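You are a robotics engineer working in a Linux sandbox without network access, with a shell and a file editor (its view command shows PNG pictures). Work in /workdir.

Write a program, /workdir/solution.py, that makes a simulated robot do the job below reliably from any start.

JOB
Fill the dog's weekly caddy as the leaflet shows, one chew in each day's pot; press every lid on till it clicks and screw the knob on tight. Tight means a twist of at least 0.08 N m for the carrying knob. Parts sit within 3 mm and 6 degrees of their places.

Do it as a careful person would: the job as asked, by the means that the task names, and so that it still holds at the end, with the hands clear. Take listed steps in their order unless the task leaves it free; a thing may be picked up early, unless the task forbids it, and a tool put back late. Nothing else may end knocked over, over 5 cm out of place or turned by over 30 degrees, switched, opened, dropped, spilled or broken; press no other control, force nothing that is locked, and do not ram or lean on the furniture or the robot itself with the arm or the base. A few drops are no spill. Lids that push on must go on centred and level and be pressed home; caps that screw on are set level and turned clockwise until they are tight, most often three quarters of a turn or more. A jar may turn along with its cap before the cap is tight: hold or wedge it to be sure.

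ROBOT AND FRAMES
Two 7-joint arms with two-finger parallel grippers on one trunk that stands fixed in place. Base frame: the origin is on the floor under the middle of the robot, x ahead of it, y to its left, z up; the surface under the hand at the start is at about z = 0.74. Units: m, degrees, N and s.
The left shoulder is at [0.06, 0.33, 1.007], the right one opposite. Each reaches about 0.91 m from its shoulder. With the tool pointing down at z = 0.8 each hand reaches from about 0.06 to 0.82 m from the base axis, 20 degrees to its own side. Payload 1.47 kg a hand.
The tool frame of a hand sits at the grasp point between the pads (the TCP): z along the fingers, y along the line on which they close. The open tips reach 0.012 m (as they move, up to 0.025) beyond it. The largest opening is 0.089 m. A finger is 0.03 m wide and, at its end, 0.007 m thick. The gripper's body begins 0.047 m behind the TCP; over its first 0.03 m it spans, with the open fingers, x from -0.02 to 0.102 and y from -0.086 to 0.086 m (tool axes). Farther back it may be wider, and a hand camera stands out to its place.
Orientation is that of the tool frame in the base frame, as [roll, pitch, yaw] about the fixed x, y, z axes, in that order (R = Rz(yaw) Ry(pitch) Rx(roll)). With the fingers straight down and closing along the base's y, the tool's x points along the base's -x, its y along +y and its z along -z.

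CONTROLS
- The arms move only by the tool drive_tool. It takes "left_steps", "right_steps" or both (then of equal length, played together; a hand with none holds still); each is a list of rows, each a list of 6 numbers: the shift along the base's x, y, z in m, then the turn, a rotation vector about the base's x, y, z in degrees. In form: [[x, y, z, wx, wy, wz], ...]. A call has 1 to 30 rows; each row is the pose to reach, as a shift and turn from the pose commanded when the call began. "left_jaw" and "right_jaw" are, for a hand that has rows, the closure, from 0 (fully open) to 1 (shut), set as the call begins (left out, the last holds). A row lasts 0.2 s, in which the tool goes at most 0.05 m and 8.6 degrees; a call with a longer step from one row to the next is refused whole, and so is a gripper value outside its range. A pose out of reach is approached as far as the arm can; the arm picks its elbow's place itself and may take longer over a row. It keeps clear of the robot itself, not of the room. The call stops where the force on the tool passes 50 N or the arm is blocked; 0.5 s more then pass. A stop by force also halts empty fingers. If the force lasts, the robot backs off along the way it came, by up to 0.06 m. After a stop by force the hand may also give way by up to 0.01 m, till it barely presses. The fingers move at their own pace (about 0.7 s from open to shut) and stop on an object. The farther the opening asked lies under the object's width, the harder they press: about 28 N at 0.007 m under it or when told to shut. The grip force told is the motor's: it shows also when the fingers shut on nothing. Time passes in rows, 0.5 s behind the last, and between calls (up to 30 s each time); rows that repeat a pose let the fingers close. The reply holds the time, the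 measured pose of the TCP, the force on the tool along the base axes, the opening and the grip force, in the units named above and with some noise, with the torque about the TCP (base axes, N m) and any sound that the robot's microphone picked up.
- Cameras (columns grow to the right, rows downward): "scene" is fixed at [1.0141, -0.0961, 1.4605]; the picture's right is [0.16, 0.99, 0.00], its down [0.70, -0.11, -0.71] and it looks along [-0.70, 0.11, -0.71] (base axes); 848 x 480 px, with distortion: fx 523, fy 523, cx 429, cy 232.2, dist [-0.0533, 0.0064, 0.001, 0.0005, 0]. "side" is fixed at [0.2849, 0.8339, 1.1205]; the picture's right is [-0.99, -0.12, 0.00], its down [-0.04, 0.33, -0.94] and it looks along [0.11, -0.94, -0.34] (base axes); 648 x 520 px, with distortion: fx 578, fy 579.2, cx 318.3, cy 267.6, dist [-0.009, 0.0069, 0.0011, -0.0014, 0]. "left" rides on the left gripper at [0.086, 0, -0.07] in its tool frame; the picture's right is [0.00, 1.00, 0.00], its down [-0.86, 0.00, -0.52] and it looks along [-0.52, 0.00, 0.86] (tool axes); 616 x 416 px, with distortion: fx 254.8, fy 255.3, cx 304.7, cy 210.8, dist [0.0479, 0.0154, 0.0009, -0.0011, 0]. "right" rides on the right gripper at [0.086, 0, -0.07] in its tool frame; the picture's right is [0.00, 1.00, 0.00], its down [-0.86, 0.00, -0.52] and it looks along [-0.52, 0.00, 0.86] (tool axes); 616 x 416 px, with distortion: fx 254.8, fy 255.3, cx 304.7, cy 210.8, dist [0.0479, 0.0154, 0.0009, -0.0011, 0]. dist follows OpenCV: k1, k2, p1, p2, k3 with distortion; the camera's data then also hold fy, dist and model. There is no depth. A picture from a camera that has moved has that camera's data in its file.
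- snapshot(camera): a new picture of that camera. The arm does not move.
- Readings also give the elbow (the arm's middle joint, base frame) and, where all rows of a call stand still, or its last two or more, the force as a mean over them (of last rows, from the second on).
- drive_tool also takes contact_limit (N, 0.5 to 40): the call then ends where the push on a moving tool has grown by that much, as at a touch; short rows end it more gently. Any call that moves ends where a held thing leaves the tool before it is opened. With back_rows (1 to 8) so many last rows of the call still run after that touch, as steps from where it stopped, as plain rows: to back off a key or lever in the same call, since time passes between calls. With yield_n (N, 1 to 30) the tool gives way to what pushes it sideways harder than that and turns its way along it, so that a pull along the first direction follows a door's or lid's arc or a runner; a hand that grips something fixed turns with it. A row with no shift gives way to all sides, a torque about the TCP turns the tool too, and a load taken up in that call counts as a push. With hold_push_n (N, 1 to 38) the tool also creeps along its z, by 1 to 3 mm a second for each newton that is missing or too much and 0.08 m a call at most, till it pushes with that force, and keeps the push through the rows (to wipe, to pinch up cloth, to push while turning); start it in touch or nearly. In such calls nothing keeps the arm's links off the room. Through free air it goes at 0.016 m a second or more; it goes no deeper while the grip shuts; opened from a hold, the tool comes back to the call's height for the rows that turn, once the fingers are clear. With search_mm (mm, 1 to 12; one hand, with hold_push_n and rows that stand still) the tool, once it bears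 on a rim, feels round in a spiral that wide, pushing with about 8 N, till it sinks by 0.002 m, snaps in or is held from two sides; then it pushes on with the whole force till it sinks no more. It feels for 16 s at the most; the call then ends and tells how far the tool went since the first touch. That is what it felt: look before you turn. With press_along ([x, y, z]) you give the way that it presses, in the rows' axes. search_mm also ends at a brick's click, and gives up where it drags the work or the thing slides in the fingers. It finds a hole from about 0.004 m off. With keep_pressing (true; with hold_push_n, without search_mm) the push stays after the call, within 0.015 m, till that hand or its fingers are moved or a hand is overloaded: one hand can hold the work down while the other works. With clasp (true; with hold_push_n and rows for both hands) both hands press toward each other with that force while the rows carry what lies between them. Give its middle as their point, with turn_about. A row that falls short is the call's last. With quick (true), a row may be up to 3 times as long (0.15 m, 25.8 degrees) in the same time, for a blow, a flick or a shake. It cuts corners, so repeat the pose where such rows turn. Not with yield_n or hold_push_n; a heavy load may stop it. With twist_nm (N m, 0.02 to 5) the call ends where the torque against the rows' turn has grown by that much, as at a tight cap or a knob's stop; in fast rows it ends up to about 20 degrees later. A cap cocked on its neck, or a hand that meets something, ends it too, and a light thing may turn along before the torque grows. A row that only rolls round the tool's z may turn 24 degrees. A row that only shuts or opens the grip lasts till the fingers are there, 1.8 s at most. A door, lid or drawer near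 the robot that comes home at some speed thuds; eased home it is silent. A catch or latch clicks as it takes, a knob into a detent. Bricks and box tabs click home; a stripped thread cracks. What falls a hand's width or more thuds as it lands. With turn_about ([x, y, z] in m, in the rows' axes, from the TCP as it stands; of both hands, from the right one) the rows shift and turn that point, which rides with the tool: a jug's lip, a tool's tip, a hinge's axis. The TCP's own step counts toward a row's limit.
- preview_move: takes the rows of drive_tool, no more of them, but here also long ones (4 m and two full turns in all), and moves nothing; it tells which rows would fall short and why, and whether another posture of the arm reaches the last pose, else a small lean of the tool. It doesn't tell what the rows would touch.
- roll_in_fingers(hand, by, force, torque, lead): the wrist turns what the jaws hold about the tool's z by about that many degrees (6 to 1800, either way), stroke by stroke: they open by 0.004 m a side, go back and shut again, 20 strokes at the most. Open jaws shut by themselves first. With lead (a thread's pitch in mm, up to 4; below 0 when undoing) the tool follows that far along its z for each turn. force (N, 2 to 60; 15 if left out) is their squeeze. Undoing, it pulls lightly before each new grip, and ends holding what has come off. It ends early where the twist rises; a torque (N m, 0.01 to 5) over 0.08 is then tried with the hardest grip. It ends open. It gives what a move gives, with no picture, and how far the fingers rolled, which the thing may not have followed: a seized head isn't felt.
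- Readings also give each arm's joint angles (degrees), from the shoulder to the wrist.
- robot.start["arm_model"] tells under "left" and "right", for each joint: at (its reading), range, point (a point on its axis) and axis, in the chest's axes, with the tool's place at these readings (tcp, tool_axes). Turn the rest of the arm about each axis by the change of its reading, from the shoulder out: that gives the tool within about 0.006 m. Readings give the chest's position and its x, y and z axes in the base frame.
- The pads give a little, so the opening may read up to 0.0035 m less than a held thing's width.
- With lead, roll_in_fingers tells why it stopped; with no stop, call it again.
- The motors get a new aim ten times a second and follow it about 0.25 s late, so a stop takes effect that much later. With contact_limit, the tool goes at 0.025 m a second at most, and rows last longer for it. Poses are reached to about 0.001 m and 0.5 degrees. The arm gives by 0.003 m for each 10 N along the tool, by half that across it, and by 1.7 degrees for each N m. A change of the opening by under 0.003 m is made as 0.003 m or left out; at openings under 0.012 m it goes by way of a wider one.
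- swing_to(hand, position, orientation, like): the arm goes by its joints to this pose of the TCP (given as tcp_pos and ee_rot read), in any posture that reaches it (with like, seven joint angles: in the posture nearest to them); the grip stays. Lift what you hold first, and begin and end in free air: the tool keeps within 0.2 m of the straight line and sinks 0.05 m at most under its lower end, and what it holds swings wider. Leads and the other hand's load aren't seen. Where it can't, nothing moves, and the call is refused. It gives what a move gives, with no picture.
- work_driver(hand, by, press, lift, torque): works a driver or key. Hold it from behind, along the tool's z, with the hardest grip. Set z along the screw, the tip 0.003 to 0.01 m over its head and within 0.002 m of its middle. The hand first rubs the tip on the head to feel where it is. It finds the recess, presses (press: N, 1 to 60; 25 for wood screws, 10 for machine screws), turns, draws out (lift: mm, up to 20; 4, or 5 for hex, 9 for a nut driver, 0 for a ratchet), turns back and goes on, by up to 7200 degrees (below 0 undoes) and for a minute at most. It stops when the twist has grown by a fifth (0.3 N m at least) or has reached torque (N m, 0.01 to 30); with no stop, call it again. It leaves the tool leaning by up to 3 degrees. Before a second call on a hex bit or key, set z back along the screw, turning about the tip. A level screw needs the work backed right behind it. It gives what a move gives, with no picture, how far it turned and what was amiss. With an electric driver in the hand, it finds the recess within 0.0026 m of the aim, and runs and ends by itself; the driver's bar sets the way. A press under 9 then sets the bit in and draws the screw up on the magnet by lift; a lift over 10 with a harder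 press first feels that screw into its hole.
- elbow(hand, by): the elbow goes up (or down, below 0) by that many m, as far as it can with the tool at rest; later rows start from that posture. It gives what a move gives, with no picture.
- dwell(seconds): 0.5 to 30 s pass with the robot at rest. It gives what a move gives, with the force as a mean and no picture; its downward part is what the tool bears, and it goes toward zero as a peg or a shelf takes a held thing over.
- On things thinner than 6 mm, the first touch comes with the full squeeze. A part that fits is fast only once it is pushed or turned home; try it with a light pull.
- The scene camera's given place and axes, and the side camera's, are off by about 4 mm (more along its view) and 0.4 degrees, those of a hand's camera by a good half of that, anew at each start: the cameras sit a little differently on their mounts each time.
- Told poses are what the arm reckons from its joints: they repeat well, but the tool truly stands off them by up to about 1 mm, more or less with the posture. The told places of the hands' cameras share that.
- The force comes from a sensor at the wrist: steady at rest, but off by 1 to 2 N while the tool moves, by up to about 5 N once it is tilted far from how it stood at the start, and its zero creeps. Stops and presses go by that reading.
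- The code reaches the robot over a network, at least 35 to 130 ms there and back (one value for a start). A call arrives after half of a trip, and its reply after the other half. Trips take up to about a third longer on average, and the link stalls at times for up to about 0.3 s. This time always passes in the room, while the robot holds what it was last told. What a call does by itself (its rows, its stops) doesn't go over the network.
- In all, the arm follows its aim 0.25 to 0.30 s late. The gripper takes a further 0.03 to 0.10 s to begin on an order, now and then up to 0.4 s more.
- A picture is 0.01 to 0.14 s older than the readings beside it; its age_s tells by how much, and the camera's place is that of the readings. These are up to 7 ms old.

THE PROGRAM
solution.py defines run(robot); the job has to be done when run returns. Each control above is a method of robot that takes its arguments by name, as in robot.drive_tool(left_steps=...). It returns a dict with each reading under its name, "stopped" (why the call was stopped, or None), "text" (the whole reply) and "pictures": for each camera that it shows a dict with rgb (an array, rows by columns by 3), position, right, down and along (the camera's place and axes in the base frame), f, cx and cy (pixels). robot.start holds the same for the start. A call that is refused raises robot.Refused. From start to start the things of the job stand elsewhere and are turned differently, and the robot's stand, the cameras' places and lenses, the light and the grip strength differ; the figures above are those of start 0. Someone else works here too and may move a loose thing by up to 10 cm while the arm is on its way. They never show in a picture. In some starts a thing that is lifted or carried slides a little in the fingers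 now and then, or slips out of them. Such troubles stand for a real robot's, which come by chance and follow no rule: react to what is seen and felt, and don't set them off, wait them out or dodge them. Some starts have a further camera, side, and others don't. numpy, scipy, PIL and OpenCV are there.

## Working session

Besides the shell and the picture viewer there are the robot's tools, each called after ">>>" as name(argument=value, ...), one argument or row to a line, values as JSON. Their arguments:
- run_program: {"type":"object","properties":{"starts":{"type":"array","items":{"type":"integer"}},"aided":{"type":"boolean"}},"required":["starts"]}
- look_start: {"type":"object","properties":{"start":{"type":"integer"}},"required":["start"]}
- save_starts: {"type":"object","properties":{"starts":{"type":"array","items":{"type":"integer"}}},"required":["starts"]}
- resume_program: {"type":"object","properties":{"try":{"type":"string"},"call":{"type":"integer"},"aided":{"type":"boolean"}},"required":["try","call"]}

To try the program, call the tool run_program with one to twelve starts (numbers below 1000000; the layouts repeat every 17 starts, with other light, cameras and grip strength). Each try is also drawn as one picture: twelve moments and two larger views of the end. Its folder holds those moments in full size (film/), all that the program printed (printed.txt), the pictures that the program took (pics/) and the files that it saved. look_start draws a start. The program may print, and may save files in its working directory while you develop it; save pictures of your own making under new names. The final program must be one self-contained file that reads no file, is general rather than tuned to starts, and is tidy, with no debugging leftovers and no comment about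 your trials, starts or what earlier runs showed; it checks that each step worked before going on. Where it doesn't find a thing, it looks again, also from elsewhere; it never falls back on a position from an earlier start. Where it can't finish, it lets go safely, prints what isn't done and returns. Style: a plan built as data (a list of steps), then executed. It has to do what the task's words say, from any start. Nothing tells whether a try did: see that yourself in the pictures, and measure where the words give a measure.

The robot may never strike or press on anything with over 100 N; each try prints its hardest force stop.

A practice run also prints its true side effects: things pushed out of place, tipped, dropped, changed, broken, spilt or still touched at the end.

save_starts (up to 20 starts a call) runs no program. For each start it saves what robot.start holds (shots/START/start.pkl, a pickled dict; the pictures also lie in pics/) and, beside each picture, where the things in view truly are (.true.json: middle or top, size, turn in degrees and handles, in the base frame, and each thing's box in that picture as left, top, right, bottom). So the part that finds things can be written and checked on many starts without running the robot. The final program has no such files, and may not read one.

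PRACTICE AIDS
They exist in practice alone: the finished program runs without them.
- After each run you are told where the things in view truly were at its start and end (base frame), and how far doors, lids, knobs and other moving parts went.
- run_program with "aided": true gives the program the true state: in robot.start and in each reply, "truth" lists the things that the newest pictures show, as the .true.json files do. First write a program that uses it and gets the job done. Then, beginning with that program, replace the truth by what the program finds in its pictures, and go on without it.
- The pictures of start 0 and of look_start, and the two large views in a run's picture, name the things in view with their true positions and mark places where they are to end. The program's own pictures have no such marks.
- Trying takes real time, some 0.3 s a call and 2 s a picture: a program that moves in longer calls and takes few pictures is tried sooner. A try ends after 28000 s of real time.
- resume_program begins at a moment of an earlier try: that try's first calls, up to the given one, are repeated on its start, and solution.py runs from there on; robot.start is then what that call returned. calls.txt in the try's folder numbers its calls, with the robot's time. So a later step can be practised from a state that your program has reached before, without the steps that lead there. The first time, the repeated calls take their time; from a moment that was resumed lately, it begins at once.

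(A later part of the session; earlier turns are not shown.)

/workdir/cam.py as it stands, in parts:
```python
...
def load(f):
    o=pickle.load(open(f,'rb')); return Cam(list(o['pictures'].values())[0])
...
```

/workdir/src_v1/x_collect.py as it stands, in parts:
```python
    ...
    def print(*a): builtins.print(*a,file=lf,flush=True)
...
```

```bash
cd /workdir && grep -E "^\[(12[0-9]|13[0-9]|14[0-3]) " runs/013_start7/log.txt | cut -c1-260; awk '$1>=128 && $1<=148' runs/013_start7/replies.txt | cut -c1-420
```

```text
[125 197s p34] refit <[594.7, -119.3, 740.0] ax[0.0, 0.0] h0.1>
[125 197s p34] INPOT Fri [3.4, 1.6, 0.0] -15.04 0.943 true [[3.3, 1.8, 778.0] tilt 0 yaw 165 [[[0.595 -0.12 0.783] -90]]]
[125 197s p34] STEP square up the Fri chew
[127 202s p34] laid <[649.0, -146.3, 814.6] ax[42.0, 1.5] h2.2> [0.7, 0.6, 0.3] [-0.2 0.7 -0.4] [10.1 29.2 4.3 112.1 -106.7 9.8 113.8]
[130 208s p35] refit <[594.6, -119.4, 740.2] ax[0.0, 0.0] h0.0>
[130 208s p35] INPOT Fri [0.8, 0.8, 0.0] -0.718 0.941 true [[1.3, 0.8, 778.0] tilt 0 yaw 180 [[[0.595 -0.12 0.783] -90]]]
[130 208s p35] STEP put a salmon chew in the Wed pot
[132 212s p36] above salmon chew <[396.3, -66.7, 760.2] ax[0.0, 0.0] h-8.5> 1 [err [0.3, 0.3, 0.2] tilt 0 yaw -98]
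[134 216s p37] hover salmon chew <[396.3, -66.7, 760.2] ax[0.0, 0.0] h-8.6> 0.8261 [err [0.3, 0.3, 0.2] tilt 0 yaw -98]
[134 216s p37] grip right True 0.06096 <[396.3, -66.7, 786.7] ax[0.0, 0.0] h81.4> <[608.8, -57.0, 819.7] ax[0.0, 0.0] h90.0> 223.4 243.6
[137 221s p37] closed 0.0167 21.1 [0.2 0.1 0.3] <[-0.9, -0.0, 26.7] ax[-0.0, -0.0] h90.0>
[140 225s p37] SETBACK put a salmon chew in the Wed pot Setback('the right hand fell short of its goal')
[143 228s p37] SETBACK put a salmon chew in the Wed pot Setback('the right hand fell short of its goal')
128 drive_tool right {'turn_about': [0.006068263048267797, 0.000341663827882005, -0.028413274443767844]} [0.6465, -0.1489, 0.8273] [179.8, -42.1, 17.5] [0.1, 0.9, -1.2] [-0.09, -0.16, -0.13] 0.0 21.4 [0.9, 30.4, 10.0, 107.2, -129.3, -1.8, 120.1] None None
129 drive_tool right {'right_jaw': 1.0} [0.5742, -0.1707, 0.8678] [-180.0, 0.0, 17.4] [0.1, 0.2, 0.1] [-0.03, 0.01, -0.02] 0.0 20.5 [38.4, 61.0, -54.8, 58.5, -133.5, -79.8, 156.0] None None
131 drive_tool right {'right_jaw': 0.6509009009009009} [0.4522, -0.1085, 0.8701] [180.0, -0.2, 142.8] [0.1, 0.2, 0.1] [-0.04, 0.02, -0.01] 0.0308 0.0 [49.3, 33.5, -29.8, 91.9, -161.3, -59.8, 51.3] None None
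133 drive_tool right {} [0.3966, -0.0669, 0.8364] [-179.9, 0.1, 81.6] [0.1, 0.2, 0.0] [-0.03, 0.02, -0.01] 0.0308 0.1 [69.2, 35.9, -45.0, 101.6, -149.9, -55.5, 110.3] None None
135 drive_tool right {} [0.3958, -0.067, 0.8115] [180.0, 0.0, 81.2] [0.1, 0.2, 0.0] [-0.03, 0.02, -0.01] 0.0308 0.1 [68.1, 37.8, -43.6, 103.0, -147.8, -52.4, 109.0] None None
136 drive_tool right {'contact_limit': 5} [0.3965, -0.0659, 0.7869] [-180.0, 0.0, 81.6] [0.1, -0.1, 0.2] [0.01, 0.01, -0.01] 0.0308 0.0 [66.7, 40.1, -41.8, 103.6, -145.8, -49.7, 107.0] None None
137 drive_tool right {'right_jaw': 0.8873873873873874} [0.3965, -0.0659, 0.7869] [-180.0, 0.0, 81.6] [0.2, 0.1, 0.3] [-0.01, 0.02, -0.01] 0.0167 21.1 [66.7, 40.1, -41.8, 103.6, -145.8, -49.7, 107.0] None None
138 drive_tool right {} [0.3957, -0.0672, 0.8021] [-180.0, 0.0, 81.6] [0.1, 0.1, 0.0] [-0.02, 0.02, -0.02] 0.0167 21.1 [67.8, 38.5, -43.1, 103.6, -146.9, -51.2, 107.8] None None
139 drive_tool right {} [0.5571, -0.0594, 0.8654] [179.8, 0.0, 87.7] [0.1, 0.2, 0.0] [-0.04, 0.01, -0.02] 0.0167 21.4 [35.6, 72.1, -44.5, 25.8, -138.2, -88.7, 110.2] None None
140 drive_tool right {} [0.5579, -0.0604, 0.8653] [179.8, 0.0, 87.7] [0.0, 0.0, -0.1] [-0.01, 0.0, -0.01] 0.0167 20.5 [35.4, 72.3, -44.7, 25.5, -138.0, -88.8, 110.1] None None
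141 drive_tool right {} [0.5571, -0.0601, 0.8778] [179.5, -0.2, 87.7] [0.2, 0.8, -0.1] [-0.09, 0.03, -0.01] 0.0167 21.5 [39.8, 73.1, -65.1, 30.4, -119.6, -92.1, 104.6] None None
142 drive_tool right {} [0.5572, -0.0585, 0.878] [179.4, -0.3, 87.7] [0.0, 0.0, -0.1] [-0.01, 0.0, -0.01] 0.0167 21.4 [39.4, 74.2, -68.6, 28.8, -116.0, -93.2, 105.0] None None
143 drive_tool right {} [0.5576, -0.0515, 0.8719] [178.9, -0.7, 87.7] [0.2, 0.4, -0.2] [-0.05, 0.02, -0.01] 0.0167 20.9 [37.2, 76.0, -68.2, 22.9, -115.0, -93.5, 108.3] None None
144 drive_tool right {} [0.5559, -0.0521, 0.8821] [178.9, -0.7, 87.7] [0.2, 0.4, 0.0] [-0.06, 0.02, -0.02] 0.0167 21.0 [40.0, 74.4, -70.8, 28.4, -113.7, -93.7, 105.5] None None
145 drive_tool right {} [0.5552, -0.05, 0.8819] [178.9, -0.7, 84.2] [0.1, 0.3, 0.0] [-0.04, 0.01, -0.02] 0.0167 21.2 [39.7, 74.9, -71.9, 27.1, -112.5, -94.2, 109.7] None None
146 drive_tool right {} [0.5564, -0.0466, 0.8814] [178.5, -1.2, 80.7] [0.2, 0.3, 0.0] [-0.04, 0.02, -0.01] 0.0167 21.2 [39.0, 75.2, -71.8, 25.1, -112.1, -94.0, 114.4] None None
147 drive_tool right {} [0.5542, -0.0481, 0.9019] [178.2, -1.6, 80.7] [0.2, 0.2, -0.2] [-0.02, 0.02, -0.02] 0.0167 20.9 [40.7, 73.0, -73.6, 28.5, -111.6, -95.1, 112.6] None None
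148 drive_tool right {} [0.5541, -0.048, 0.9018] [178.2, -1.6, 80.7] [0.2, 0.2, -0.3] [-0.04, 0.03, -0.02] 0.0167 21.0 [40.7, 73.0, -73.5, 28.5, -111.6, -95.1, 112.6] None None
```

```bash
cd /workdir && grep -E "^\[(30[0-9]|31[0-2]) " runs/013_start23/log.txt | cut -c1-260; awk '$1>=302 && $1<=316' runs/013_start23/replies.txt | cut -c1-420; echo; awk '$1>=312 && $1<=326' runs/013_start22/replies.txt | cut -c1-330
```

```text
[300 488s p66] RESULT Sat [snap]
[300 488s p66] STEP press a lid on the Sun pot
[302 492s p67] above lid <[744.4, -192.3, 757.2] ax[0.0, 0.0] h0.0> 1 [err [-0.6, 0.7, -0.8] tilt 0 yaw 53]
[304 495s p68] hover lid <[744.3, -192.4, 757.2] ax[0.0, 0.0] h0.0> 0.9907 [err [-0.7, 0.6, -0.8] tilt 0 yaw 53]
[304 495s p68] grip right True 1.362 <[744.3, -192.4, 777.1] ax[0.0, 0.0] h150.0> <[604.9, -68.7, 811.1] ax[0.0, 0.0] h141.1> 318.6 295.5
[307 500s p68] closed 0.044 22.5 [-0.7 0 0.8] <[0.4, 0.0, 19.8] ax[0.1, 0.0] h149.7>
[310 505s p68] SETBACK press a lid on the Sun pot Setback('the right hand fell short of its goal')
303 drive_tool right {} [0.7439, -0.1926, 0.827] [180.0, -0.1, 150.2] [-0.4, -0.1, 0.5] [0.0, -0.06, 0.01] 0.0576 0.0 [-1.6, 59.8, 27.1, 52.9, -24.4, 71.9, -129.3] None None
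305 drive_tool right {} [0.7443, -0.1926, 0.8023] [-179.9, -0.1, 150.2] [-0.6, -0.5, 0.7] [0.06, -0.08, 0.01] 0.0576 0.1 [-1.6, 61.5, 26.6, 54.0, -24.9, 69.3, -129.0] None None
306 drive_tool right {'contact_limit': 5} [0.7446, -0.1928, 0.7767] [180.0, -0.1, 149.7] [-0.4, -0.1, 0.4] [0.01, -0.05, 0.02] 0.0576 0.1 [-1.6, 63.4, 26.0, 54.8, -25.3, 66.6, -128.3] None None
307 drive_tool right {'right_jaw': 0.5833333333333334} [0.7446, -0.1927, 0.777] [180.0, -0.1, 149.7] [-0.7, 0.0, 0.8] [0.0, -0.09, 0.02] 0.044 22.5 [-1.6, 63.4, 26.0, 54.8, -25.3, 66.6, -128.3] None None
308 drive_tool right {} [0.7439, -0.1915, 0.7915] [180.0, -0.1, 150.2] [-0.8, 0.0, -0.1] [-0.01, -0.1, 0.02] 0.044 23.0 [-1.7, 62.0, 26.4, 55.0, -25.0, 67.8, -128.7] None None
309 drive_tool right {} [0.6053, -0.0679, 0.8655] [179.9, 0.1, 140.9] [-0.5, -0.3, 0.3] [0.04, -0.06, 0.02] 0.044 23.1 [1.3, 35.4, 31.1, 90.2, -20.2, 60.0, -103.0] None None
310 drive_tool right {} [0.6047, -0.0686, 0.8654] [179.9, 0.1, 140.9] [-0.9, 0.0, 0.2] [-0.01, -0.11, 0.02] 0.044 22.2 [1.2, 35.2, 31.1, 90.5, -20.2, 59.8, -103.0] None None
311 drive_tool right {} [0.6045, -0.0692, 0.8848] [179.9, 0.1, 140.9] [-0.5, -0.3, 0.1] [0.03, -0.07, 0.01] 0.044 23.0 [0.9, 33.8, 31.7, 89.3, -19.3, 62.3, -103.6] None None
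312 drive_tool right {} [0.5651, -0.1603, 0.7974] [-179.9, -0.1, 119.9] [-0.8, 0.6, 0.1] [-0.08, -0.1, 0.03] 0.044 22.2 [-7.4, 28.3, 27.8, 112.7, -18.7, 43.5, -88.5] None None
313 drive_tool right {} [0.5645, -0.1593, 0.7976] [-179.9, -0.1, 119.9] [-1.0, -0.6, 0.2] [0.09, -0.14, 0.02] 0.044 22.4 [-7.4, 28.2, 27.9, 112.8, -18.7, 43.4, -88.4] None None
314 drive_tool right {} [0.5639, -0.1593, 0.8177] [-179.9, -0.1, 119.9] [-0.9, -0.2, 0.1] [0.04, -0.13, 0.02] 0.044 22.5 [-8.2, 25.9, 29.0, 112.5, -17.1, 45.9, -89.5] None None
315 drive_tool right {} [0.5637, -0.1796, 0.7974] [180.0, -0.1, 89.9] [-0.9, -0.3, 0.3] [0.04, -0.11, 0.02] 0.044 22.6 [-5.5, 26.1, 23.3, 114.9, -15.0, 41.9, -62.9] None None
316 drive_tool right {} [0.5648, -0.1795, 0.7974] [180.0, -0.1, 89.4] [-0.5, -0.2, 0.5] [0.04, -0.06, 0.02] 0.044 23.1 [-5.4, 26.2, 23.2, 114.6, -14.9, 42.0, -62.5] None None

313 drive_tool right {} [0.3197, -0.5806, 0.99] [179.9, -0.2, 46.1] [0.0, 0.1, -0.1] [0.0, -0.01, -0.01] 0.0584 0.1 [-33.1, -22.4, -9.7, 134.9, -3.8, 67.2, -86.7] None None
314 drive_tool left {'left_jaw': 0.34684684684684697} [0.3503, -0.3061, 0.8674] [180.0, 0.2, -175.6] [0.9, -0.5, 0.1] [0.08, 0.13, -0.01] 0.0581 0.0 [43.7, 67.8, 59.8, 46.1, -53.6, 85.8, -93.2] None None
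316 drive_tool left {} [0.2743, -0.3207, 0.8647] [-163.0, -15.0, -50.3] [1.2, -0.5, 0.0] [0.08, 0.19, 0.02] 0.0581 0.0 [54.3, 52.8, 41.4, 68.7, -57.5, 73.6, 54.4] None None
317 drive_tool left {} [0.2733, -0.3204, 0.8647] [-163.0, -15.0, -50.4] [0.8, -0.5, 0.3] [0.07, 0.15, 0.02] 0.0581 0.0 [54.3, 52.7, 41.4, 68.7, -57.5, 73.7, 54.4] None None
318 drive_tool left {} [0.2734, -0.3204, 0.8647] [-163.0, -15.0, -50.4] [1.2, -0.4, 0.4] [0.06, 0.21, 0.02] 0.0581 0.0 [54.3, 52.7, 41.4, 68.7, -57.5, 73.7, 54.4] None None
319 drive_tool left {} [0.2736, -0.3207, 0.9449] [-163.0, -15.0, -50.4] [1.2, -0.4, 0.0] [0.05, 0.18, 0.02] 0.0581 0.0 [55.1, 49.4, 44.7, 61.7, -55.5, 82.4, 49.3] None None
320 swing_to left {'hand': 'left', 'position': [0.32, 0.58, 0.99], 'orientation': [180.0, 0.0, -46.10127401056214], 'like': [-43.89872598943786, -35, 0, 135, 0, 80, -90]} [0.3195, 0.58, 0.99] [179.9, -0.1, -46.1] [0.7, -0.4, 0.2] [0.06, 0.11, 0.0] 0.0581 0.0 [-34.3, -22.3, -8.6, 134.8, -3.4, 67.3, -87.0] None None
321 drive_tool left {'left_jaw': 0.34684684684684697} [0.349, -0.3051, 0.8674] [-179.9, 0.2, -175.9] [0.9, -0.1, -0.1] [0.01, 0.14, -0.01] 0.0581 0.1 [49.3, 60.3, 38.0, 49.0, -33.2, 78.8, -98.3] None None
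323 drive_tool left {} [0.2719, -0.3214, 0.8652] [-167.4, -19.8, -33.3] [1.0, -0.1, 0.1] [0.02, 0.16, 0.01] 0.0581 0.0 [48.8, 58.9, 55.8, 67.5, -70.2, 81.2, 74.5] None None
324 drive_tool left {} [0.2717, -0.3214, 0.8652] [-167.4, -19.8, -33.4] [1.2, 0.0, 0.5] [0.0, 0.2, 0.0] 0.0581 0.1 [48.8, 58.9, 55.8, 67.5, -70.2, 81.2, 74.4] None None
325 drive_tool left {} [0.2717, -0.3214, 0.8652] [-167.4, -19.8, -33.4] [1.0, 0.0, 0.1] [0.0, 0.15, 0.0] 0.0581 0.0 [48.8, 58.9, 55.8, 67.5, -70.2, 81.2, 74.4] None None
326 drive_tool left {} [0.2716, -0.321, 0.945] [-167.4, -19.8, -33.4] [1.1, -0.4, 0.1] [0.06, 0.18, 0.01] 0.0581 0.1 [50.4, 55.3, 59.5, 60.7, -68.3, 89.2, 69.3] None None
```

```bash
cd /workdir && for s in 7 9 11 12 14 17 20 22 23 36; do echo "== $s"; grep INPOT runs/013_start$s/log.txt | sed -E 's/^\[[0-9]+ [0-9]+s (p[0-9]+)\] INPOT /\1 /; s/, 0.0\]/]/; s/\[\[\[.*//; s/true \[/T/' | tr '\n' '|' | cut -c1-1500; echo; done
```

```text
== 7
p14 Mon [0.1, 3.8] 2.426 0.9237 T[-0.0, 4.0, 778.0] tilt 0 yaw 92 []]|p15 Mon [0.0, 0.9] -0.05173 0.9256 T[-0.0, 1.0, 778.0] tilt 0 yaw 90 []]|p19 Thu [0.9, -3.9] 0.2336 0.9265 T[1.3, -3.8, 778.0] tilt 0 yaw -179 |p20 Thu [0.7, 0.1] 0.2833 0.9215 T[0.3, 0.2, 778.0] tilt 0 yaw -179 |p24 Sat [-0.2, 3.1] -5.295 0.9256 T[-0.2, 3.4, 778.0] tilt 0 yaw -6 |p25 Sat [0.3, 0.2] -0.9334 0.9261 T[0.8, 0.4, 778.0] tilt 0 yaw -1 |p29 Tue [-0.2, 1.6] -25.89 0.9396 T[-0.1, 2.0, 778.0] tilt 0 yaw 64 |p30 Tue [0.3, -0.0] -0.1675 0.94 T[-0.1, -0.0, 778.0] tilt 0 yaw 90 []]|p34 Fri [3.4, 1.6] -15.04 0.943 T[3.3, 1.8, 778.0] tilt 0 yaw 165 |p35 Fri [0.8, 0.8] -0.718 0.941 T[1.3, 0.8, 778.0] tilt 0 yaw 180 |

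== 9
p14 Mon [-0.6, -1.8] -4.166 0.9239 T[-0.0, -2.0, 778.0] tilt 0 yaw -3 []]|p15 Mon [0.3, -0.6] 0.5484 0.9249 T[-0.0, -0.0, 778.0] tilt 0 yaw 1 []]|p19 Thu [-1.3, -0.1] 3.809 0.9354 T[-1.7, 0.2, 778.0] tilt 0 yaw 94 |p20 Thu [0.4, -0.5] -0.01727 0.9279 T[0.3, -0.8, 778.0] tilt 0 yaw 90 |p24 Sat [-0.7, -0.1] 16.4 0.9249 T[-0.2, 0.4, 778.0] tilt 0 yaw -73 |p25 Sat [0.1, -0.0] -1.271 0.924 T[-0.2, 0.4, 778.0] tilt 0 yaw -89 |p29 Tue [0.9, -0.7] 5.105 0.9391 T[0.9, -0.0, 778.0] tilt 0 yaw 95 |p30 Tue [0.5, 0.4] 0.6004 0.9398 T[0.9, 1.0, 778.0] tilt 0 yaw 90 |p34 Fri [2.2, -2.2] 5.506 0.9419 T[2.3, -2.2, 778.0] tilt 0 yaw 95 |p35 Fri [0.6, -0.1] -0.3324 0.9409 T[0.3, -0.2, 778.0] tilt 0 yaw 90 |p39 Wed [1.4, 0.1] 13.61 0.9332 T[1.8, 0.6, 778.0] tilt 0 yaw -76 |p40 Wed [-0.4, -0.5] 0.406 0.9325 T[-0.2, -0.4, 778.0] tilt 0 yaw -90 |p44 Sun [-1.7, 2.7] -1.413 0.9394 T[-2.1, 3.0, 778.0] tilt 0 yaw 179 |p45 Sun [0.6, -0.7] -0.7379 0.939 T[0.9, 0.0, 778.0] tilt 0 yaw 180 |

== 11
p14 Mon [0.2, 0.0] 0.4593 0.9311 T[0.0, -0.0, 778.0] tilt 0 yaw 1 |p18 Thu [1.5, -2.7] -10.07 0.9286 T[1.3, -2.8, 778.0] tilt 0 yaw 80 |p19 Thu [0.5, -0.4] -1.419 0.9365 T[0.3, 0.2, 778.0] tilt 0 yaw 89 |p24 Sat [1.5, 0.1] 4.64 0.9283 T[1.8, 0.4, 778.0] tilt 0 yaw 5 |p25 Sat [-0.0, 0.1] 0.2307 0.9274 T[-0.2, 0.4, 778.0] tilt 0 yaw 1 |p29 Tue [2.0, -0.5] -4.922 0.9397 T[1.9, -0.0, 778.0] tilt 0 yaw 85 |p30 Tue [0.5, 0.3] -0.2001 0.9396 T[0.9, -0.0, 778.0] tilt 0 yaw 90 |p34 Fri [-1.7, -1.7] -0.4134 0.9419 T[-1.7, -1.2, 778.0] tilt 0 yaw -90 |p35 Fri [0.6, -0.0] -0.2696 0.9413 T[0.3, 0.8, 778.0] tilt 0 yaw -90 |p39 Wed [0.1, 2.0] 0.02727 0.9341 T[-0.2, 2.6, 778.0] tilt 0 yaw -180 |p40 Wed [0.4, -0.1] 0.2986 0.9339 T[0.8, -0.4, 778.0] tilt 0 yaw -180 |p44 Sun [0.9, 1.0] 0.4483 0.9379 T[0.9, 1.0, 778.0] tilt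 0 yaw -89 |

== 12
p14 Mon [-0.1, 0.2] -1.561 0.9301 T[-0.0, -0.0, 778.0] tilt 0 yaw -2 []]|p18 Thu [1.2, 0.5] -4.505 0.9255 T[1.3, 0.2, 778.0] tilt 0 yaw 85 |p19 Thu [0.0, -0.1] -0.6486 0.9303 T[0.3, 0.2, 778.0] tilt 0 yaw 90 |p23 Sat [0.6, -1.2] -3.052 0.925 T[0.8, -1.6, 778.0] tilt 0 yaw 87 |p24 Sat [0.7, -0.4] -0.1934 0.9259 T[0.8, -0.6, 778.0] tilt 0 yaw 90 |p28 Tue [2.2, 0.9] 3.781 0.9385 T[1.9, 1.0, 778.0] tilt 0 yaw 3 |p29 Tue [0.2, 0.3] -0.2583 0.9388 T[-0.1, -0.0, 778.0] tilt 0 yaw 0 |p33 Fri [0.5, 0.5] -0.4013 0.9395 T[0.3, 0.8, 778.0] tilt 0 yaw -90 |p37 Wed [-1.5, 0.9] 15.01 0.9329 T[-1.2, 0.6, 778.0] tilt 0 yaw 105 |p38 Wed [1.1, 1.0] -0.5447 0.9317 T[0.8, 0.6, 778.0] tilt 0 yaw 90 |p42 Sun [-0.9, -0.1] 7.244 0.9387 T[-1.1, 0.0, 778.0] tilt 0 yaw -83 |p43 Sun [-0.7, 0.6] -1.035 0.9381 T[-1.1, 1.0, 778.0] tilt 0 yaw -91 |

== 14
p16 Mon [2.6, -2.2] -11.95 0.9277 T[3.0, -2.0, 778.0] tilt 0 yaw 79 []]|p17 Mon [0.0, -0.1] 2.286 0.9261 T[-0.0, -0.0, 778.0] tilt 0 yaw 91 []]|p21 Thu [2.3, -1.2] -4.936 0.9022 T[2.3, -0.8, 778.0] tilt 90 yaw -5 |p22 Thu [-0.6, -0.6] -0.1374 0.8973 T[-0.7, -0.8, 778.0] tilt 90 yaw 0 |p26 Sat [-2.0, 2.1] 1.547 0.9276 T[-2.2, 2.4, 778.0] tilt 0 yaw -179 |p27 Sat [0.2, -0.0] -0.5525 0.926 T[0.8, 0.4, 778.0] tilt 0 yaw 179 |p31 Tue [-1.0, -2.7] -24.34 0.9394 T[-1.1, -2.0, 778.0] tilt 0 yaw -114 |p32 Tue [0.3, -0.8] -0.1202 0.9394 T[-0.1, -0.0, 778.0] tilt 0 yaw -90 []]|p36 Fri [1.7, -1.2] 3.828 0.9422 T[1.3, -1.2, 778.0] tilt 90 yaw -137 |p37 Fri [0.8, 0.0] 0.4538 0.9412 T[0.3, 0.8, 778.0] tilt 90 yaw -137 |p41 Wed [3.4, 1.5] 0.8817 0.9342 T[2.8, 1.6, 778.0] tilt 0 yaw -89 |p42 Wed [0.1, -0.0] 0.3985 0.9341 T[-0.2, 0.6, 778.0] tilt 0 yaw -90 |p46 Sun [4.1, -1.3] -11.59 0.9409 T[3.9, -1.0, 778.0] tilt 0 yaw -102 |p47 Sun [0.0, 0.3] -0.2494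 0.9385 T[-0.1, 1.0, 778.0] tilt 0 yaw -90 []]|

== 17
p14 Mon [0.2, 0.0] -1.232 0.9164 T[0.0, -0.0, 778.0] tilt 0 yaw -90 |p18 Thu [0.9, -2.7] 22.8 0.9232 T[1.3, -2.8, 778.0] tilt 0 yaw -67 |p19 Thu [0.2, -0.4] 0.313 0.9206 T[0.3, 0.2, 778.0] tilt 0 yaw -90 |p23 Sat [-3.2, 2.2] -35.95 0.9255 T[-3.2, 2.4, 778.0] tilt 0 yaw -35 |p24 Sat [-0.2, 0.1] -0.1351 0.9262 T[-0.2, 0.4, 778.0] tilt 0 yaw 0 |p28 Tue [-2.2, 0.6] 3.203 0.9392 T[-2.1, 1.0, 778.0] tilt 0 yaw 93 |p29 Tue [0.8, 0.3] -0.2372 0.9401 T[0.9, -0.0, 778.0] tilt 0 yaw 90 |p33 Fri [-2.3, -1.9] 6.606 0.9422 T[-1.7, -1.2, 778.0] tilt 0 yaw 7 |p34 Fri [0.6, 1.1] 0.364 0.9408 T[0.3, 0.8, 778.0] tilt 0 yaw 0 |p38 Wed [-0.0, 1.2] -2.16 0.934 T[-0.2, 1.6, 778.0] tilt 0 yaw 89 |p42 Sun [0.2, 0.3] 5.681 0.9395 T[-0.1, 1.0, 778.0] tilt 0 yaw 96 |p43 Sun [-0.1, -0.2] 0.1572 0.9377 T[-0.1, 0.0, 778.0] tilt 0 yaw 90 |

== 20
p14 Mon [-2.0, -2.7] -1.676 0.9263 T[-2.0, -2.0, 778.0] tilt 0 yaw 179 []]|p15 Mon [0.3, 0.3] -2.159 0.9241 T[0.0, 1.0, 778.0] tilt 0 yaw -180 []]|p19 Thu [-1.7, -2.1] -31.31 0.9345 T[-1.7, -1.8, 778.0] tilt 0 yaw 59 |p20 Thu [-0.3, 0.1] -0.2218 0.9335 T[0.3, 0.2, 778.0] tilt 0 yaw 90 |p24 Sat [1.7, 0.7] 0.1317 0.9259 T[1.8, 0.4, 778.0] tilt 0 yaw -89 |p25 Sat [0.3, 0.1] -0.7821 0.9237 T[0.8, 0.4, 778.0] tilt 0 yaw -89 |p29 Tue [-0.2, 2.4] 22.7 0.9391 T[-0.1, 3.0, 778.0] tilt 0 yaw -157 |p30 Tue [0.5, -0.5] -0.1658 0.9396 T[0.9, -0.0, 778.0] tilt 0 yaw 180 |p34 Fri [0.4, 0.9] 7.39 0.9411 T[0.3, 0.8, 778.0] tilt 90 yaw -83 |p35 Fri [0.2, 0.7] 0.2134 0.9404 T[0.3, 0.8, 778.0] tilt 90 yaw -90 |p39 Wed [0.3, 1.9] -0.9466 0.9351 T[0.8, 2.6, 778.0] tilt 0 yaw 0 |p40 Wed [0.1, 0.5] 0.8403 0.935 T[-0.2, 0.6, 778.0] tilt 0 yaw 1 |p47 Sun [-0.1, 0.7] 2.01 0.9387 T[-0.1, 1.0, 778.0] tilt 0 yaw -178 |

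== 22
p14 Mon [-2.6, 1.0] 1.2 0.9206 T[-3.0, 1.0, 778.0] tilt 0 yaw -89 []]|p15 Mon [0.1, 0.2] -1.472 0.9236 T[0.0, -0.0, 778.0] tilt 0 yaw -91 []]|p22 Thu [-0.3, -0.9] 9.042 0.9216 T[-0.7, -0.8, 778.0] tilt 0 yaw 9 |p23 Thu [0.5, -0.6] 0.06435 0.9104 T[0.3, -0.8, 778.0] tilt 0 yaw 0 |p27 Sat [-1.8, -3.8] -13.21 0.9035 T[-1.2, -3.6, 778.0] tilt 0 yaw -102 |p28 Sat [0.3, 0.4] 1.467 0.9115 T[0.8, 0.4, 778.0] tilt 0 yaw -89 |p32 Tue [-2.2, 1.8] 8.474 0.9394 T[-2.1, 2.0, 778.0] tilt 0 yaw 8 |p33 Tue [0.4, -0.8] -0.3452 0.9379 T[0.9, -1.0, 778.0] tilt 0 yaw 0 |p37 Fri [2.3, -2.5] 42.12 0.9421 T[2.3, -2.2, 778.0] tilt 0 yaw -48 |p38 Fri [-0.0, -0.9] 0.8835 0.9416 T[0.3, -1.2, 778.0] tilt 0 yaw -90 |p42 Wed [-1.0, 0.1] 1.987 0.9345 T[-1.2, 0.6, 778.0] tilt 0 yaw 92 |p46 Sun [-1.5, -1.8] 3.122 0.9384 T[-1.1, -2.0, 778.0] tilt 0 yaw 3 |p47 Sun [-0.1, -1.5] -0.01083 0.9389 T[-0.1, -2.0, 778.0] tilt 0 yaw 0 |p48 Sun [-0.0, -0.6] -0.06757 0.9389 T[-0.1, -1.0, 778.0] tilt 0 yaw 0 |

== 23
p14 Mon [0.9, -3.5] 4.874 0.9122 T[1.0, -3.0, 778.0] tilt 180 yaw -86 |p15 Mon [1.0, -0.1] -0.1474 0.9116 T[1.0, -0.0, 778.0] tilt 180 yaw -91 []]|p19 Thu [-2.1, -2.8] 2.423 0.9318 T[-1.7, -2.8, 778.0] tilt 0 yaw -88 |p20 Thu [-0.0, 0.3] -0.0821 0.9332 T[0.3, 0.2, 778.0] tilt 0 yaw -90 |p24 Sat [1.4, 1.2] -10.58 0.9264 T[1.8, 1.4, 778.0] tilt 0 yaw 79 |p25 Sat [0.0, 0.1] -1.656 0.9263 T[-0.2, 0.4, 778.0] tilt 0 yaw 89 |p29 Tue [2.3, 0.1] -11.65 0.9397 T[1.9, -0.0, 778.0] tilt 0 yaw 168 |p30 Tue [0.2, 0.2] -0.4364 0.9395 T[-0.1, -0.0, 778.0] tilt 0 yaw 179 |p34 Fri [1.9, -3.6] -29.69 0.9433 T[2.3, -3.2, 778.0] tilt 90 yaw 43 |p35 Fri [-0.8, 1.9] -0.5912 0.9396 T[-0.7, 1.8, 778.0] tilt 90 yaw 42 |p36 Fri [-0.6, 0.2] 0.08957 0.9422 T[-0.7, 0.8, 778.0] tilt 90 yaw 42 |p40 Wed [-0.9, 0.5] -0.3238 0.9317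 T[-1.2, 0.6, 778.0] tilt 0 yaw -180 |p44 Sun [1.6, 1.3] -37.15 0.9392 T[1.9, 2.0, 778.0] tilt 0 yaw -38 |p45 Sun [0.6, 0.5] -3.326 0.939 T[0.9, 1.0, 778.0] tilt 0 yaw -3 []]|p46 Sun [0.2, 0.2] -0.0005445 0.9393 T[-0.1, 0.0, 778.0] tilt 0 yaw 1 []]|

== 36
p14 Mon [-0.6, -0.5] 4.092 0.9339 T[0.0, -0.0, 778.0] tilt 0 yaw 94 |p15 Mon [0.1, -1.0] -0.8338 0.9331 T[0.0, -1.0, 778.0] tilt 0 yaw 90 |p19 Thu [2.9, 1.1] -18.93 0.9134 T[2.3, 1.2, 778.0] tilt 0 yaw 162 |p20 Thu [-0.0, 0.5] -0.575 0.9291 T[0.3, 0.2, 778.0] tilt 0 yaw 180 |p24 Sat [-0.3, 3.0] -1.376 0.9318 T[-0.2, 3.4, 778.0] tilt 0 yaw -2 |p25 Sat [0.3, 1.8] -0.9623 0.9325 T[0.8, 2.4, 778.0] tilt 0 yaw -1 |p26 Sat [1.2, 0.1] -0.7688 0.9329 T[1.8, 0.4, 778.0] tilt 0 yaw 0 |p30 Tue [0.3, 2.2] -14.99 0.9397 T[-0.1, 2.0, 778.0] tilt 0 yaw -15 |p31 Tue [0.5, -0.4] -0.7294 0.9398 T[0.9, -0.0, 778.0] tilt 0 yaw 0 |p35 Fri [2.6, -1.3] 3.936 0.942 T[2.3, -1.2, 778.0] tilt 0 yaw -176 |p36 Fri [0.0, 0.3] 0.007769 0.9415 T[0.3, 0.8, 778.0] tilt 0 yaw -180 |p40 Wed [-2.3, -2.6] -1.167 0.9341 T[-2.2, -2.4, 778.0] tilt 0 yaw -1 |p41 Wed [0.4, 0.1] -0.3583 0.9343 T[0.8, 0.6, 778.0] tilt 0 yaw 0 |p45 Sun [1.8, 0.1] -4.908 0.9404 T[1.9, 0.0, 778.0] tilt 0 yaw 85 |p46 Sun [0.7, -0.6] -0.5659 0.9397 T[0.9, 0.0, 778.0] tilt 0 yaw 90 |
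```

```bash
cd /workdir && python3 - <<'E'
import json,glob,cv2,numpy as np
j=json.load(open(glob.glob('shots/14/pics/*scene.true.json')[0]))
t=j if isinstance(j,list) else j.get('things',j)
for x in t:
    if 'chew' in x['name']: print({k:v for k,v in x.items() if k!='box'})
ims=[]
for s,ns in ((14,(32,37,22,17)),(23,(30,36,15,20)),(20,(30,35,15,20))):
    fs=sorted(f for f in glob.glob(f'runs/013_start{s}/pics/*.png') if not f.split('/')[-1].startswith('000_'))
    row=[]
    for n in ns:
        im=cv2.imread(fs[n-1]); c=im[45:125,265:345]
        c=cv2.resize(c,None,fx=4,fy=4,interpolation=cv2.INTER_CUBIC); cv2.putText(c,f'{s}:p{n}',(5,20),0,0.6,(255,255,255),2); row.append(c)
    ims.append(np.hstack(row))
cv2.imwrite('v/m.png',np.vstack(ims))
E
```

```text
{'name': 'joint chew', 'centre': [0.373, 0.051, 0.748], 'size': [0.017, 0.017, 0.017], 'yaw': -52.0, 'tilt': 90, 'foot_top_z': [0.74, 0.757]}
{'name': 'probiotic chew', 'centre': [0.575, 0.257, 0.76], 'size': [0.017, 0.017, 0.017], 'yaw': -52.0, 'tilt': 0, 'foot_top_z': [0.752, 0.769]}
{'name': 'salmon chew', 'centre': [0.602, 0.31, 0.76], 'size': [0.017, 0.017, 0.017], 'yaw': -99.0, 'tilt': 0, 'foot_top_z': [0.752, 0.769]}
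{'name': 'joint chew', 'centre': [0.66, 0.235, 0.76], 'size': [0.017, 0.017, 0.017], 'yaw': 74.0, 'tilt': 0, 'foot_top_z': [0.752, 0.769]}
{'name': 'probiotic chew', 'centre': [0.514, 0.367, 0.748], 'size': [0.017, 0.017, 0.017], 'yaw': -29.0, 'tilt': 90, 'foot_top_z': [0.74, 0.757]}
{'name': 'joint chew', 'centre': [0.409, 0.215, 0.76], 'size': [0.017, 0.017, 0.017], 'yaw': -150.0, 'tilt': 0, 'foot_top_z': [0.752, 0.769]}
{'name': 'salmon chew', 'centre': [0.441, 0.025, 0.76], 'size': [0.017, 0.017, 0.017], 'yaw': -111.0, 'tilt': 0, 'foot_top_z': [0.752, 0.769]}
{'name': 'chew caddy parts board', 'centre': [0.555, 0.03, 0.75], 'size': [0.64, 0.32, 0.021], 'yaw': -90.0, 'tilt': 0, 'foot_top_z': [0.74, 0.761]}
```

View /workdir/v/m.png

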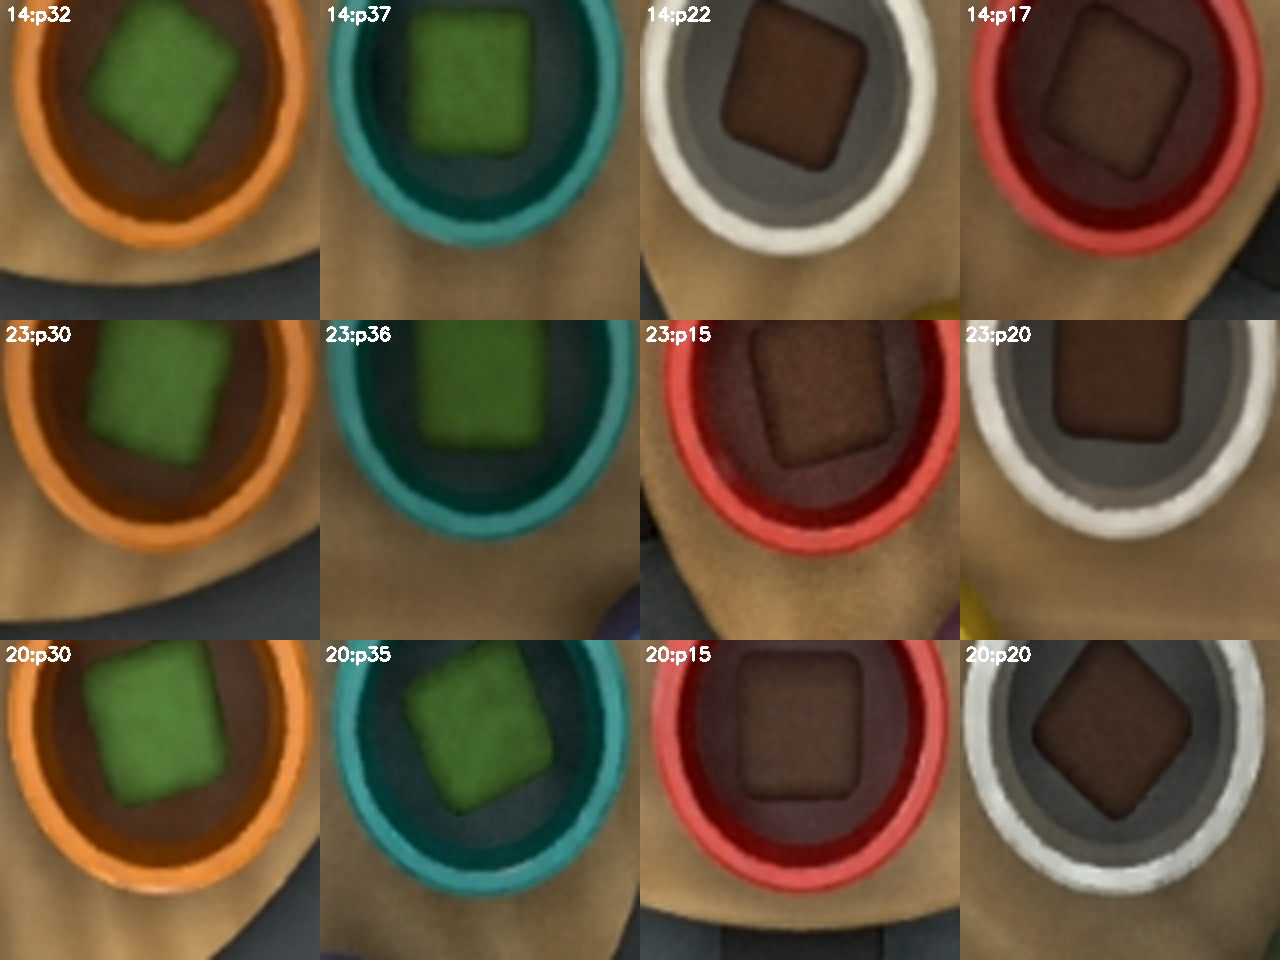

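```bash
cd /workdir && for s in 11 17; do echo "== $s"; sed -n '/STEP screw/,$p' runs/013_start$s/log.txt | cut -c1-210 | sed -E 's/twist ([0-9]+) ([-0-9.e]+) .*/twist \1 \2/' | awk '/ twist [0-9]/{printf "%s ", $NF; next} {print}'; done
```

```text
== 11
[308 488s p67] STEP screw the knob on tight
[310 491s p68] above knob <[586.7, -166.7, 766.7] ax[0.0, 0.0] h0.0> 0.95 [err [-0.3, 0.3, -0.3] tilt 0 yaw 72]
[312 492s p69] hover knob <[586.8, -166.6, 766.7] ax[0.0, 0.0] h0.0> 0.8372 [err [-0.2, 0.4, -0.3] tilt 0 yaw 72]
[312 492s p69] grip right True 0.008959 <[586.8, -166.6, 792.6] ax[0.0, 0.0] h120.0> <[495.5, -19.5, 852.4] ax[0.0, 0.0] h135.3> 282.8 279.8
[315 498s p69] closed 0.0336 17 [0.1 1.3 -0.1] <[-0.4, -0.0, 26.0] ax[0.4, -0.0] h119.6>
[317 500s p69] NOTE drive_tool stopped in row 4 (right hand): the held thing left the tool; the commanded pose is now the measured one None
[317 500s p69] SETBACK screw the knob on tight Setback('the right hand was stopped in row 4 (right hand): the held thing left the tool; the commanded pose is now the measured one')
[319 502s p70] SETBACK screw the knob on tight Setback('the knob is no longer where it was')
[321 504s p71] above knob <[585.8, -164.4, 766.7] ax[0.0, 0.0] h0.0> 0.9167 [err [-0.2, -0.4, -0.3] tilt 0 yaw 73]
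[323 506s p72] hover knob <[585.8, -164.5, 766.7] ax[0.0, 0.0] h0.0> 0.8605 [err [-0.2, -0.5, -0.3] tilt 0 yaw 73]
[323 506s p72] grip right True 0.008559 <[585.8, -164.5, 792.6] ax[0.0, 0.0] h120.0> <[495.5, -19.5, 852.4] ax[0.0, 0.0] h135.3> 282.5 279.8
[326 511s p72] closed 0.0336 16.4 [0 1.1 -0.3] <[0.3, -0.0, 25.8] ax[0.0, 0.0] h120.2>
[329 514s p73] held <[-0.0, -0.5, 25.8] ax[-1.6, 0.0] h120.2> 0.9655 prior <[0.3, -0.0, 25.8] ax[0.0, 0.0] h120.2> true [[0.5, -0.4, 25.2] tilt 1 yaw 88] 0.0336
[329 514s p73] refit <[495.7, -19.2, 740.5] ax[0.0, 0.0] h0.3>
[331 518s p73] touch [0.2, -0.1, -0.9] [-0.1 1 0.4] [snap]
[334 543s p73] rolled <[495.5, -19.1, 853.0] ax[-0.1, 0.2] h-144.2> 360 None [-0.18 0.05 0] 0.0492
[337 569s p73] rolled <[494.9, -18.4, 853.1] ax[0.1, -0.2] h-144.6> 360 None [-0.16 0.03 0] 0.0488
[340 595s p73] rolled <[496.4, -18.0, 850.4] ax[0.0, 0.1] h-144.6> 360 None [-0.2 0.02 0] 0.0492
[343 622s p73] rolled <[494.5, -18.8, 850.1] ax[0.4, 0.3] h-144.5> 360 None [-0.24 -0.01 0] 0.0488
[346 648s p73] rolled <[495.2, -18.0, 848.4] ax[0.5, 0.2] h-144.2> 360 None [-0.15 0 -0.01] 0.0488
[349 682s p73] NOTE roll_in_fingers the twist at the wrist rose to the torque asked for None
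[349 682s p73] rolled <[495.4, -19.2, 847.5] ax[-0.3, -0.0] h-69.3> 312 the twist at the wrist rose to the torque asked for [-0.18 -0.02 0] 0.0488
0.1 0.12 0.16 [359 698s p73] laid <[495.7, -19.2, 859.0] ax[0.0, 0.0] h65.5> [-0.1, 0.3, 0.5] [-0.5 1 0.8] [-92 -34.6 119.4 108.7 35.6 58 -54.1]
[360 699s p73] RESULT knob 0.16 0.0005178
[360 699s p73] STEP take the hands clear
== 17
[292 466s p64] STEP screw the knob on tight
[295 473s p65] above knob <[523.1, 253.7, 766.7] ax[0.0, 0.0] h0.0> 0.8333 [err [1.1, 0.7, -0.3] tilt 0 yaw 82]
[297 476s p66] hover knob <[523.2, 253.8, 766.7] ax[0.0, 0.0] h0.0> 0.814 [err [1.2, 0.8, -0.3] tilt 0 yaw 82]
[297 476s p66] grip left True 0.01546 <[523.2, 253.8, 792.6] ax[0.0, 0.0] h-105.0> <[495.9, 31.2, 852.4] ax[0.0, 0.0] h-135.2> 84.35 79.28
[300 482s p66] closed 0.0331 16.4 [0.4 0.2 -0.4] <[1.2, -0.0, 26.1] ax[-0.1, -0.0] h-105.3>
[302 484s p66] NOTE drive_tool stopped in row 5 (left hand): the held thing left the tool; the commanded pose is now the measured one None
[302 484s p66] SETBACK screw the knob on tight Setback('the left hand was stopped in row 5 (left hand): the held thing left the tool; the commanded pose is now the measured one')
[304 486s p67] SETBACK screw the knob on tight Setback('the knob is no longer where it was')
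[306 488s p68] above knob <[519.5, 239.0, 766.7] ax[0.0, 0.0] h0.0> 0.8689 [err [0.5, -0.0, -0.3] tilt 0 yaw 83]
[308 490s p69] hover knob <[519.5, 239.0, 766.7] ax[0.0, 0.0] h0.0> 0.7674 [err [0.5, 0.0, -0.3] tilt 0 yaw 83]
[308 490s p69] grip left True 0.0245 <[519.5, 239.0, 792.6] ax[0.0, 0.0] h-120.0> <[495.9, 31.2, 852.4] ax[0.0, 0.0] h-135.2> 71.2 79.28
[311 495s p69] closed 0.0336 18.4 [0.3 0.2 -0.4] <[-0.3, 0.0, 25.8] ax[0.2, -0.0] h-120.4>
[314 498s p70] held <[-0.8, -0.8, 25.8] ax[-0.8, -0.0] h-120.4> 0.8621 prior <[-0.3, 0.0, 25.8] ax[0.2, -0.0] h-120.4> true [[-0.4, 0.3, 25.1] tilt 1 yaw 69] 0.0336
[314 498s p70] refit <[496.7, 30.4, 739.8] ax[0.0, 0.0] h-0.3>
[316 502s p70] touch [0.0, 0.2, -0.3] [0.3 0.1 0.3] [snap]
[319 527s p70] rolled <[495.6, 31.6, 853.1] ax[-0.2, -0.2] h145.5> 360 None [-0.04 0.08 -0.02] 0.0487
[322 553s p70] rolled <[496.0, 31.1, 851.8] ax[0.1, 0.0] h145.3> 360 None [-0.06 0.05 -0.02] 0.0487
[325 579s p70] rolled <[496.1, 30.7, 851.0] ax[-0.0, -0.0] h145.3> 360 None [-0.07 0.11 -0.01] 0.0487
[328 605s p70] rolled <[495.9, 30.8, 849.7] ax[0.3, 0.4] h145.7> 360 None [-0.04 0.1 -0.02] 0.0487
[331 631s p70] rolled <[495.7, 32.1, 849.3] ax[0.1, -0.4] h145.2> 360 None [-0.03 0.1 -0.01] 0.0487
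[334 664s p70] NOTE roll_in_fingers the twist at the wrist rose to the torque asked for None
[334 664s p70] rolled <[495.6, 31.2, 846.5] ax[-0.5, 0.3] h-139.6> 312 the twist at the wrist rose to the torque asked for [-0.06 0.13 0] 0.0487
0.09 0.1 0.08 0.12 0.13 0.13 0.13 0.18 [349 687s p70] laid <[496.7, 30.4, 859.0] ax[0.0, 0.0] h-4.5> [-0.5, 0.1, -0.1] [0.7 0.2 0.2] [23.2 18.7 12.2 112 -5.4 49.7 33.7]
[350 688s p70] RESULT knob 0.18 -8.218e-05
[350 688s p70] STEP take the hands clear
```

```bash
cd /workdir && for s in 7 9 11 12 14 17 20 22 23 36; do echo "== $s  press:" $(grep -E "\] press " runs/013_start$s/log.txt | awk '{print $5 ($0 ~ /\[snap/ ? "S" : "-")}' | tr '\n' ' ') " search:" $(grep -c "\] search" runs/013_start$s/log.txt) " pull:" $(grep -c "\] pull" runs/013_start$s/log.txt) " touch:" $(grep -E "\] touch" runs/013_start$s/log.txt | sed -E 's/.*touch \[[^,]*, [^,]*, ([^]]*)\].*/\1/' | tr '\n' ' ') $(grep "RESULT knob" runs/013_start$s/log.txt | cut -d']' -f2) "twists" $(grep -c "\] twist" runs/013_start$s/log.txt); done; for s in 7 20 23; do grep -B5 -A1 "fingers missed" runs/013_start$s/log.txt | cut -c1-220; done
```

```text
== 7  press: 20- 29S  search: 0  pull: 0  touch: 0.3 -0.2 RESULT knob 0.27 0.0001178 twists 8
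== 9  press: 20- 29S 20S 20S 20S 20S 20S 20S  search: 0  pull: 0  touch: 0.4 0.6 0.6 0.4 0.6 0.3 0.4 0.0 RESULT knob 0.27 -0.0004822 twists 8
== 11  press: 20S 20S 20S 20S 20S 20- 29S 20S  search: 1  pull: 0  touch: -0.3 -0.2 -0.6 0.4 5.3 -0.2 -0.0 -0.9 RESULT knob 0.16 0.0005178 twists 3
== 12  press: 20- 29S 20S 20- 29S 20- 29S 20- 29S 20S 20- 29S  search: 0  pull: 0  touch: 0.5 0.6 1.0 0.2 0.5 1.1 0.1 0.1 RESULT knob 0.3 -0.0001822 twists 8
== 14  press: 20S 20S 20- 29S 20- 29S 20S 20S 20S  search: 0  pull: 0  touch: -0.0 -0.2 0.0 0.6 0.6 1.5 0.9 0.7 RESULT knob 0.27 -0.0003822 twists 8
== 17  press: 20S 20- 29S 20S 20S 20- 29S 20S 20S  search: 0  pull: 0  touch: 1.6 -0.9 0.4 0.4 1.0 1.2 0.9 -0.3 RESULT knob 0.18 -8.218e-05 twists 8
== 20  press: 20S 20S 20S 20S 20S 20S 20S  search: 1  pull: 0  touch: -0.1 -0.1 0.3 0.5 4.1 1.6 2.0 -0.0 RESULT knob 0.35 1.782e-05 twists 10
== 22  press: 20S 20S 20S 20S 20- 29S 20- 29S  search: 1  pull: 0  touch: 0.5 0.1 2.0 7.3 0.1 -0.1 -0.4 RESULT knob 0.16 1.782e-05 twists 6
== 23  press: 20S 20S 20S 20- 29S 20S 20S  search: 0  pull: 0  touch: 0.3 -0.1 0.6 0.4 0.8 0.5 twists 0
== 36  press: 20S 20- 29S 20S 20- 29S 20S 20S 20S  search: 1  pull: 0  touch: 0.2 2.9 -0.2 0.7 5.7 1.3 0.8 1.3 RESULT knob 0.15 1.782e-05 twists 5
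[308 408s p37] SETBACK press a lid on the Sat pot Setback('the right hand fell short of its goal')
[319 428s p38] above lid <[606.0, -272.3, 757.2] ax[0.0, 0.0] h0.0> 1 [err [-0.0, 0.7, -0.8] tilt 0 yaw 120]
[321 431s p39] hover lid <[606.1, -272.3, 757.2] ax[0.0, 0.0] h0.0> 0.9101 [err [0.1, 0.7, -0.8] tilt 0 yaw 120]
[321 431s p39] grip right True 0.5688 <[606.1, -272.3, 777.1] ax[0.0, 0.0] h60.0> <[608.9, -181.8, 811.1] ax[0.0, 0.0] h12.9> 234 177.8
[324 435s p39] closed 0.0373 0 [0.3 -0.1 -0.2] <[-0.3, -0.0, 19.9] ax[-0.2, -0.0] h59.8>
[325 437s p39] SETBACK press a lid on the Sat pot Setback('the fingers missed the lid')
[328 440s p40] above lid <[691.0, -271.6, 757.2] ax[0.0, 0.0] h0.0> 1 [err [-0.0, 0.4, -0.8] tilt 0 yaw -97]
[152 252s p40] STEP put a salmon chew in the Sun pot
[154 254s p41] above salmon chew <[324.0, 115.2, 760.2] ax[0.0, 0.0] h-11.2> 1 [err [-1.0, -0.8, 0.2] tilt 0 yaw 168]
[156 257s p42] hover salmon chew <[324.1, 115.2, 760.2] ax[0.0, 0.0] h-11.3> 1 [err [-0.9, -0.8, 0.2] tilt 0 yaw 168]
[156 257s p42] grip left True 0.07217 <[324.1, 115.2, 786.7] ax[0.0, 0.0] h-101.3> <[454.2, -171.1, 819.7] ax[0.0, 0.0] h-90.0> 117.8 141.8
[159 262s p42] closed 0.0099 0 [0.4 -0.5 0] <[-0.2, -0.0, 26.3] ax[-0.0, -0.0] h-90.0>
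[160 263s p42] SETBACK put a salmon chew in the Sun pot Setback('the fingers missed the salmon chew')
[163 267s p43] SETBACK put a salmon chew in the Sun pot Setback('the salmon chew is no longer where it was')
[213 338s p52] STEP press a lid on the Wed pot
[215 342s p53] above lid <[568.6, -264.1, 757.2] ax[0.0, 0.0] h0.0> 1 [err [-0.4, 0.9, -0.8] tilt 0 yaw 143]
[217 347s p54] hover lid <[568.8, -264.2, 757.2] ax[0.0, 0.0] h0.0> 0.9846 [err [-0.2, 0.8, -0.8] tilt 0 yaw 143]
[217 347s p54] grip right True 1.176 <[568.8, -264.2, 777.1] ax[0.0, 0.0] h-30.0> <[658.8, 43.1, 811.1] ax[0.0, 0.0] h-13.1> 142.6 135
[220 352s p54] closed 0.0367 0 [-0.4 0.1 0.4] <[0.5, 0.0, 20.2] ax[0.2, 0.0] h-30.2>
[221 353s p54] SETBACK press a lid on the Wed pot Setback('the fingers missed the lid')
[224 359s p55] above lid <[705.7, -291.4, 757.2] ax[0.0, 0.0] h0.0> 1 [err [-0.3, 0.6, -0.8] tilt 0 yaw 117]
```

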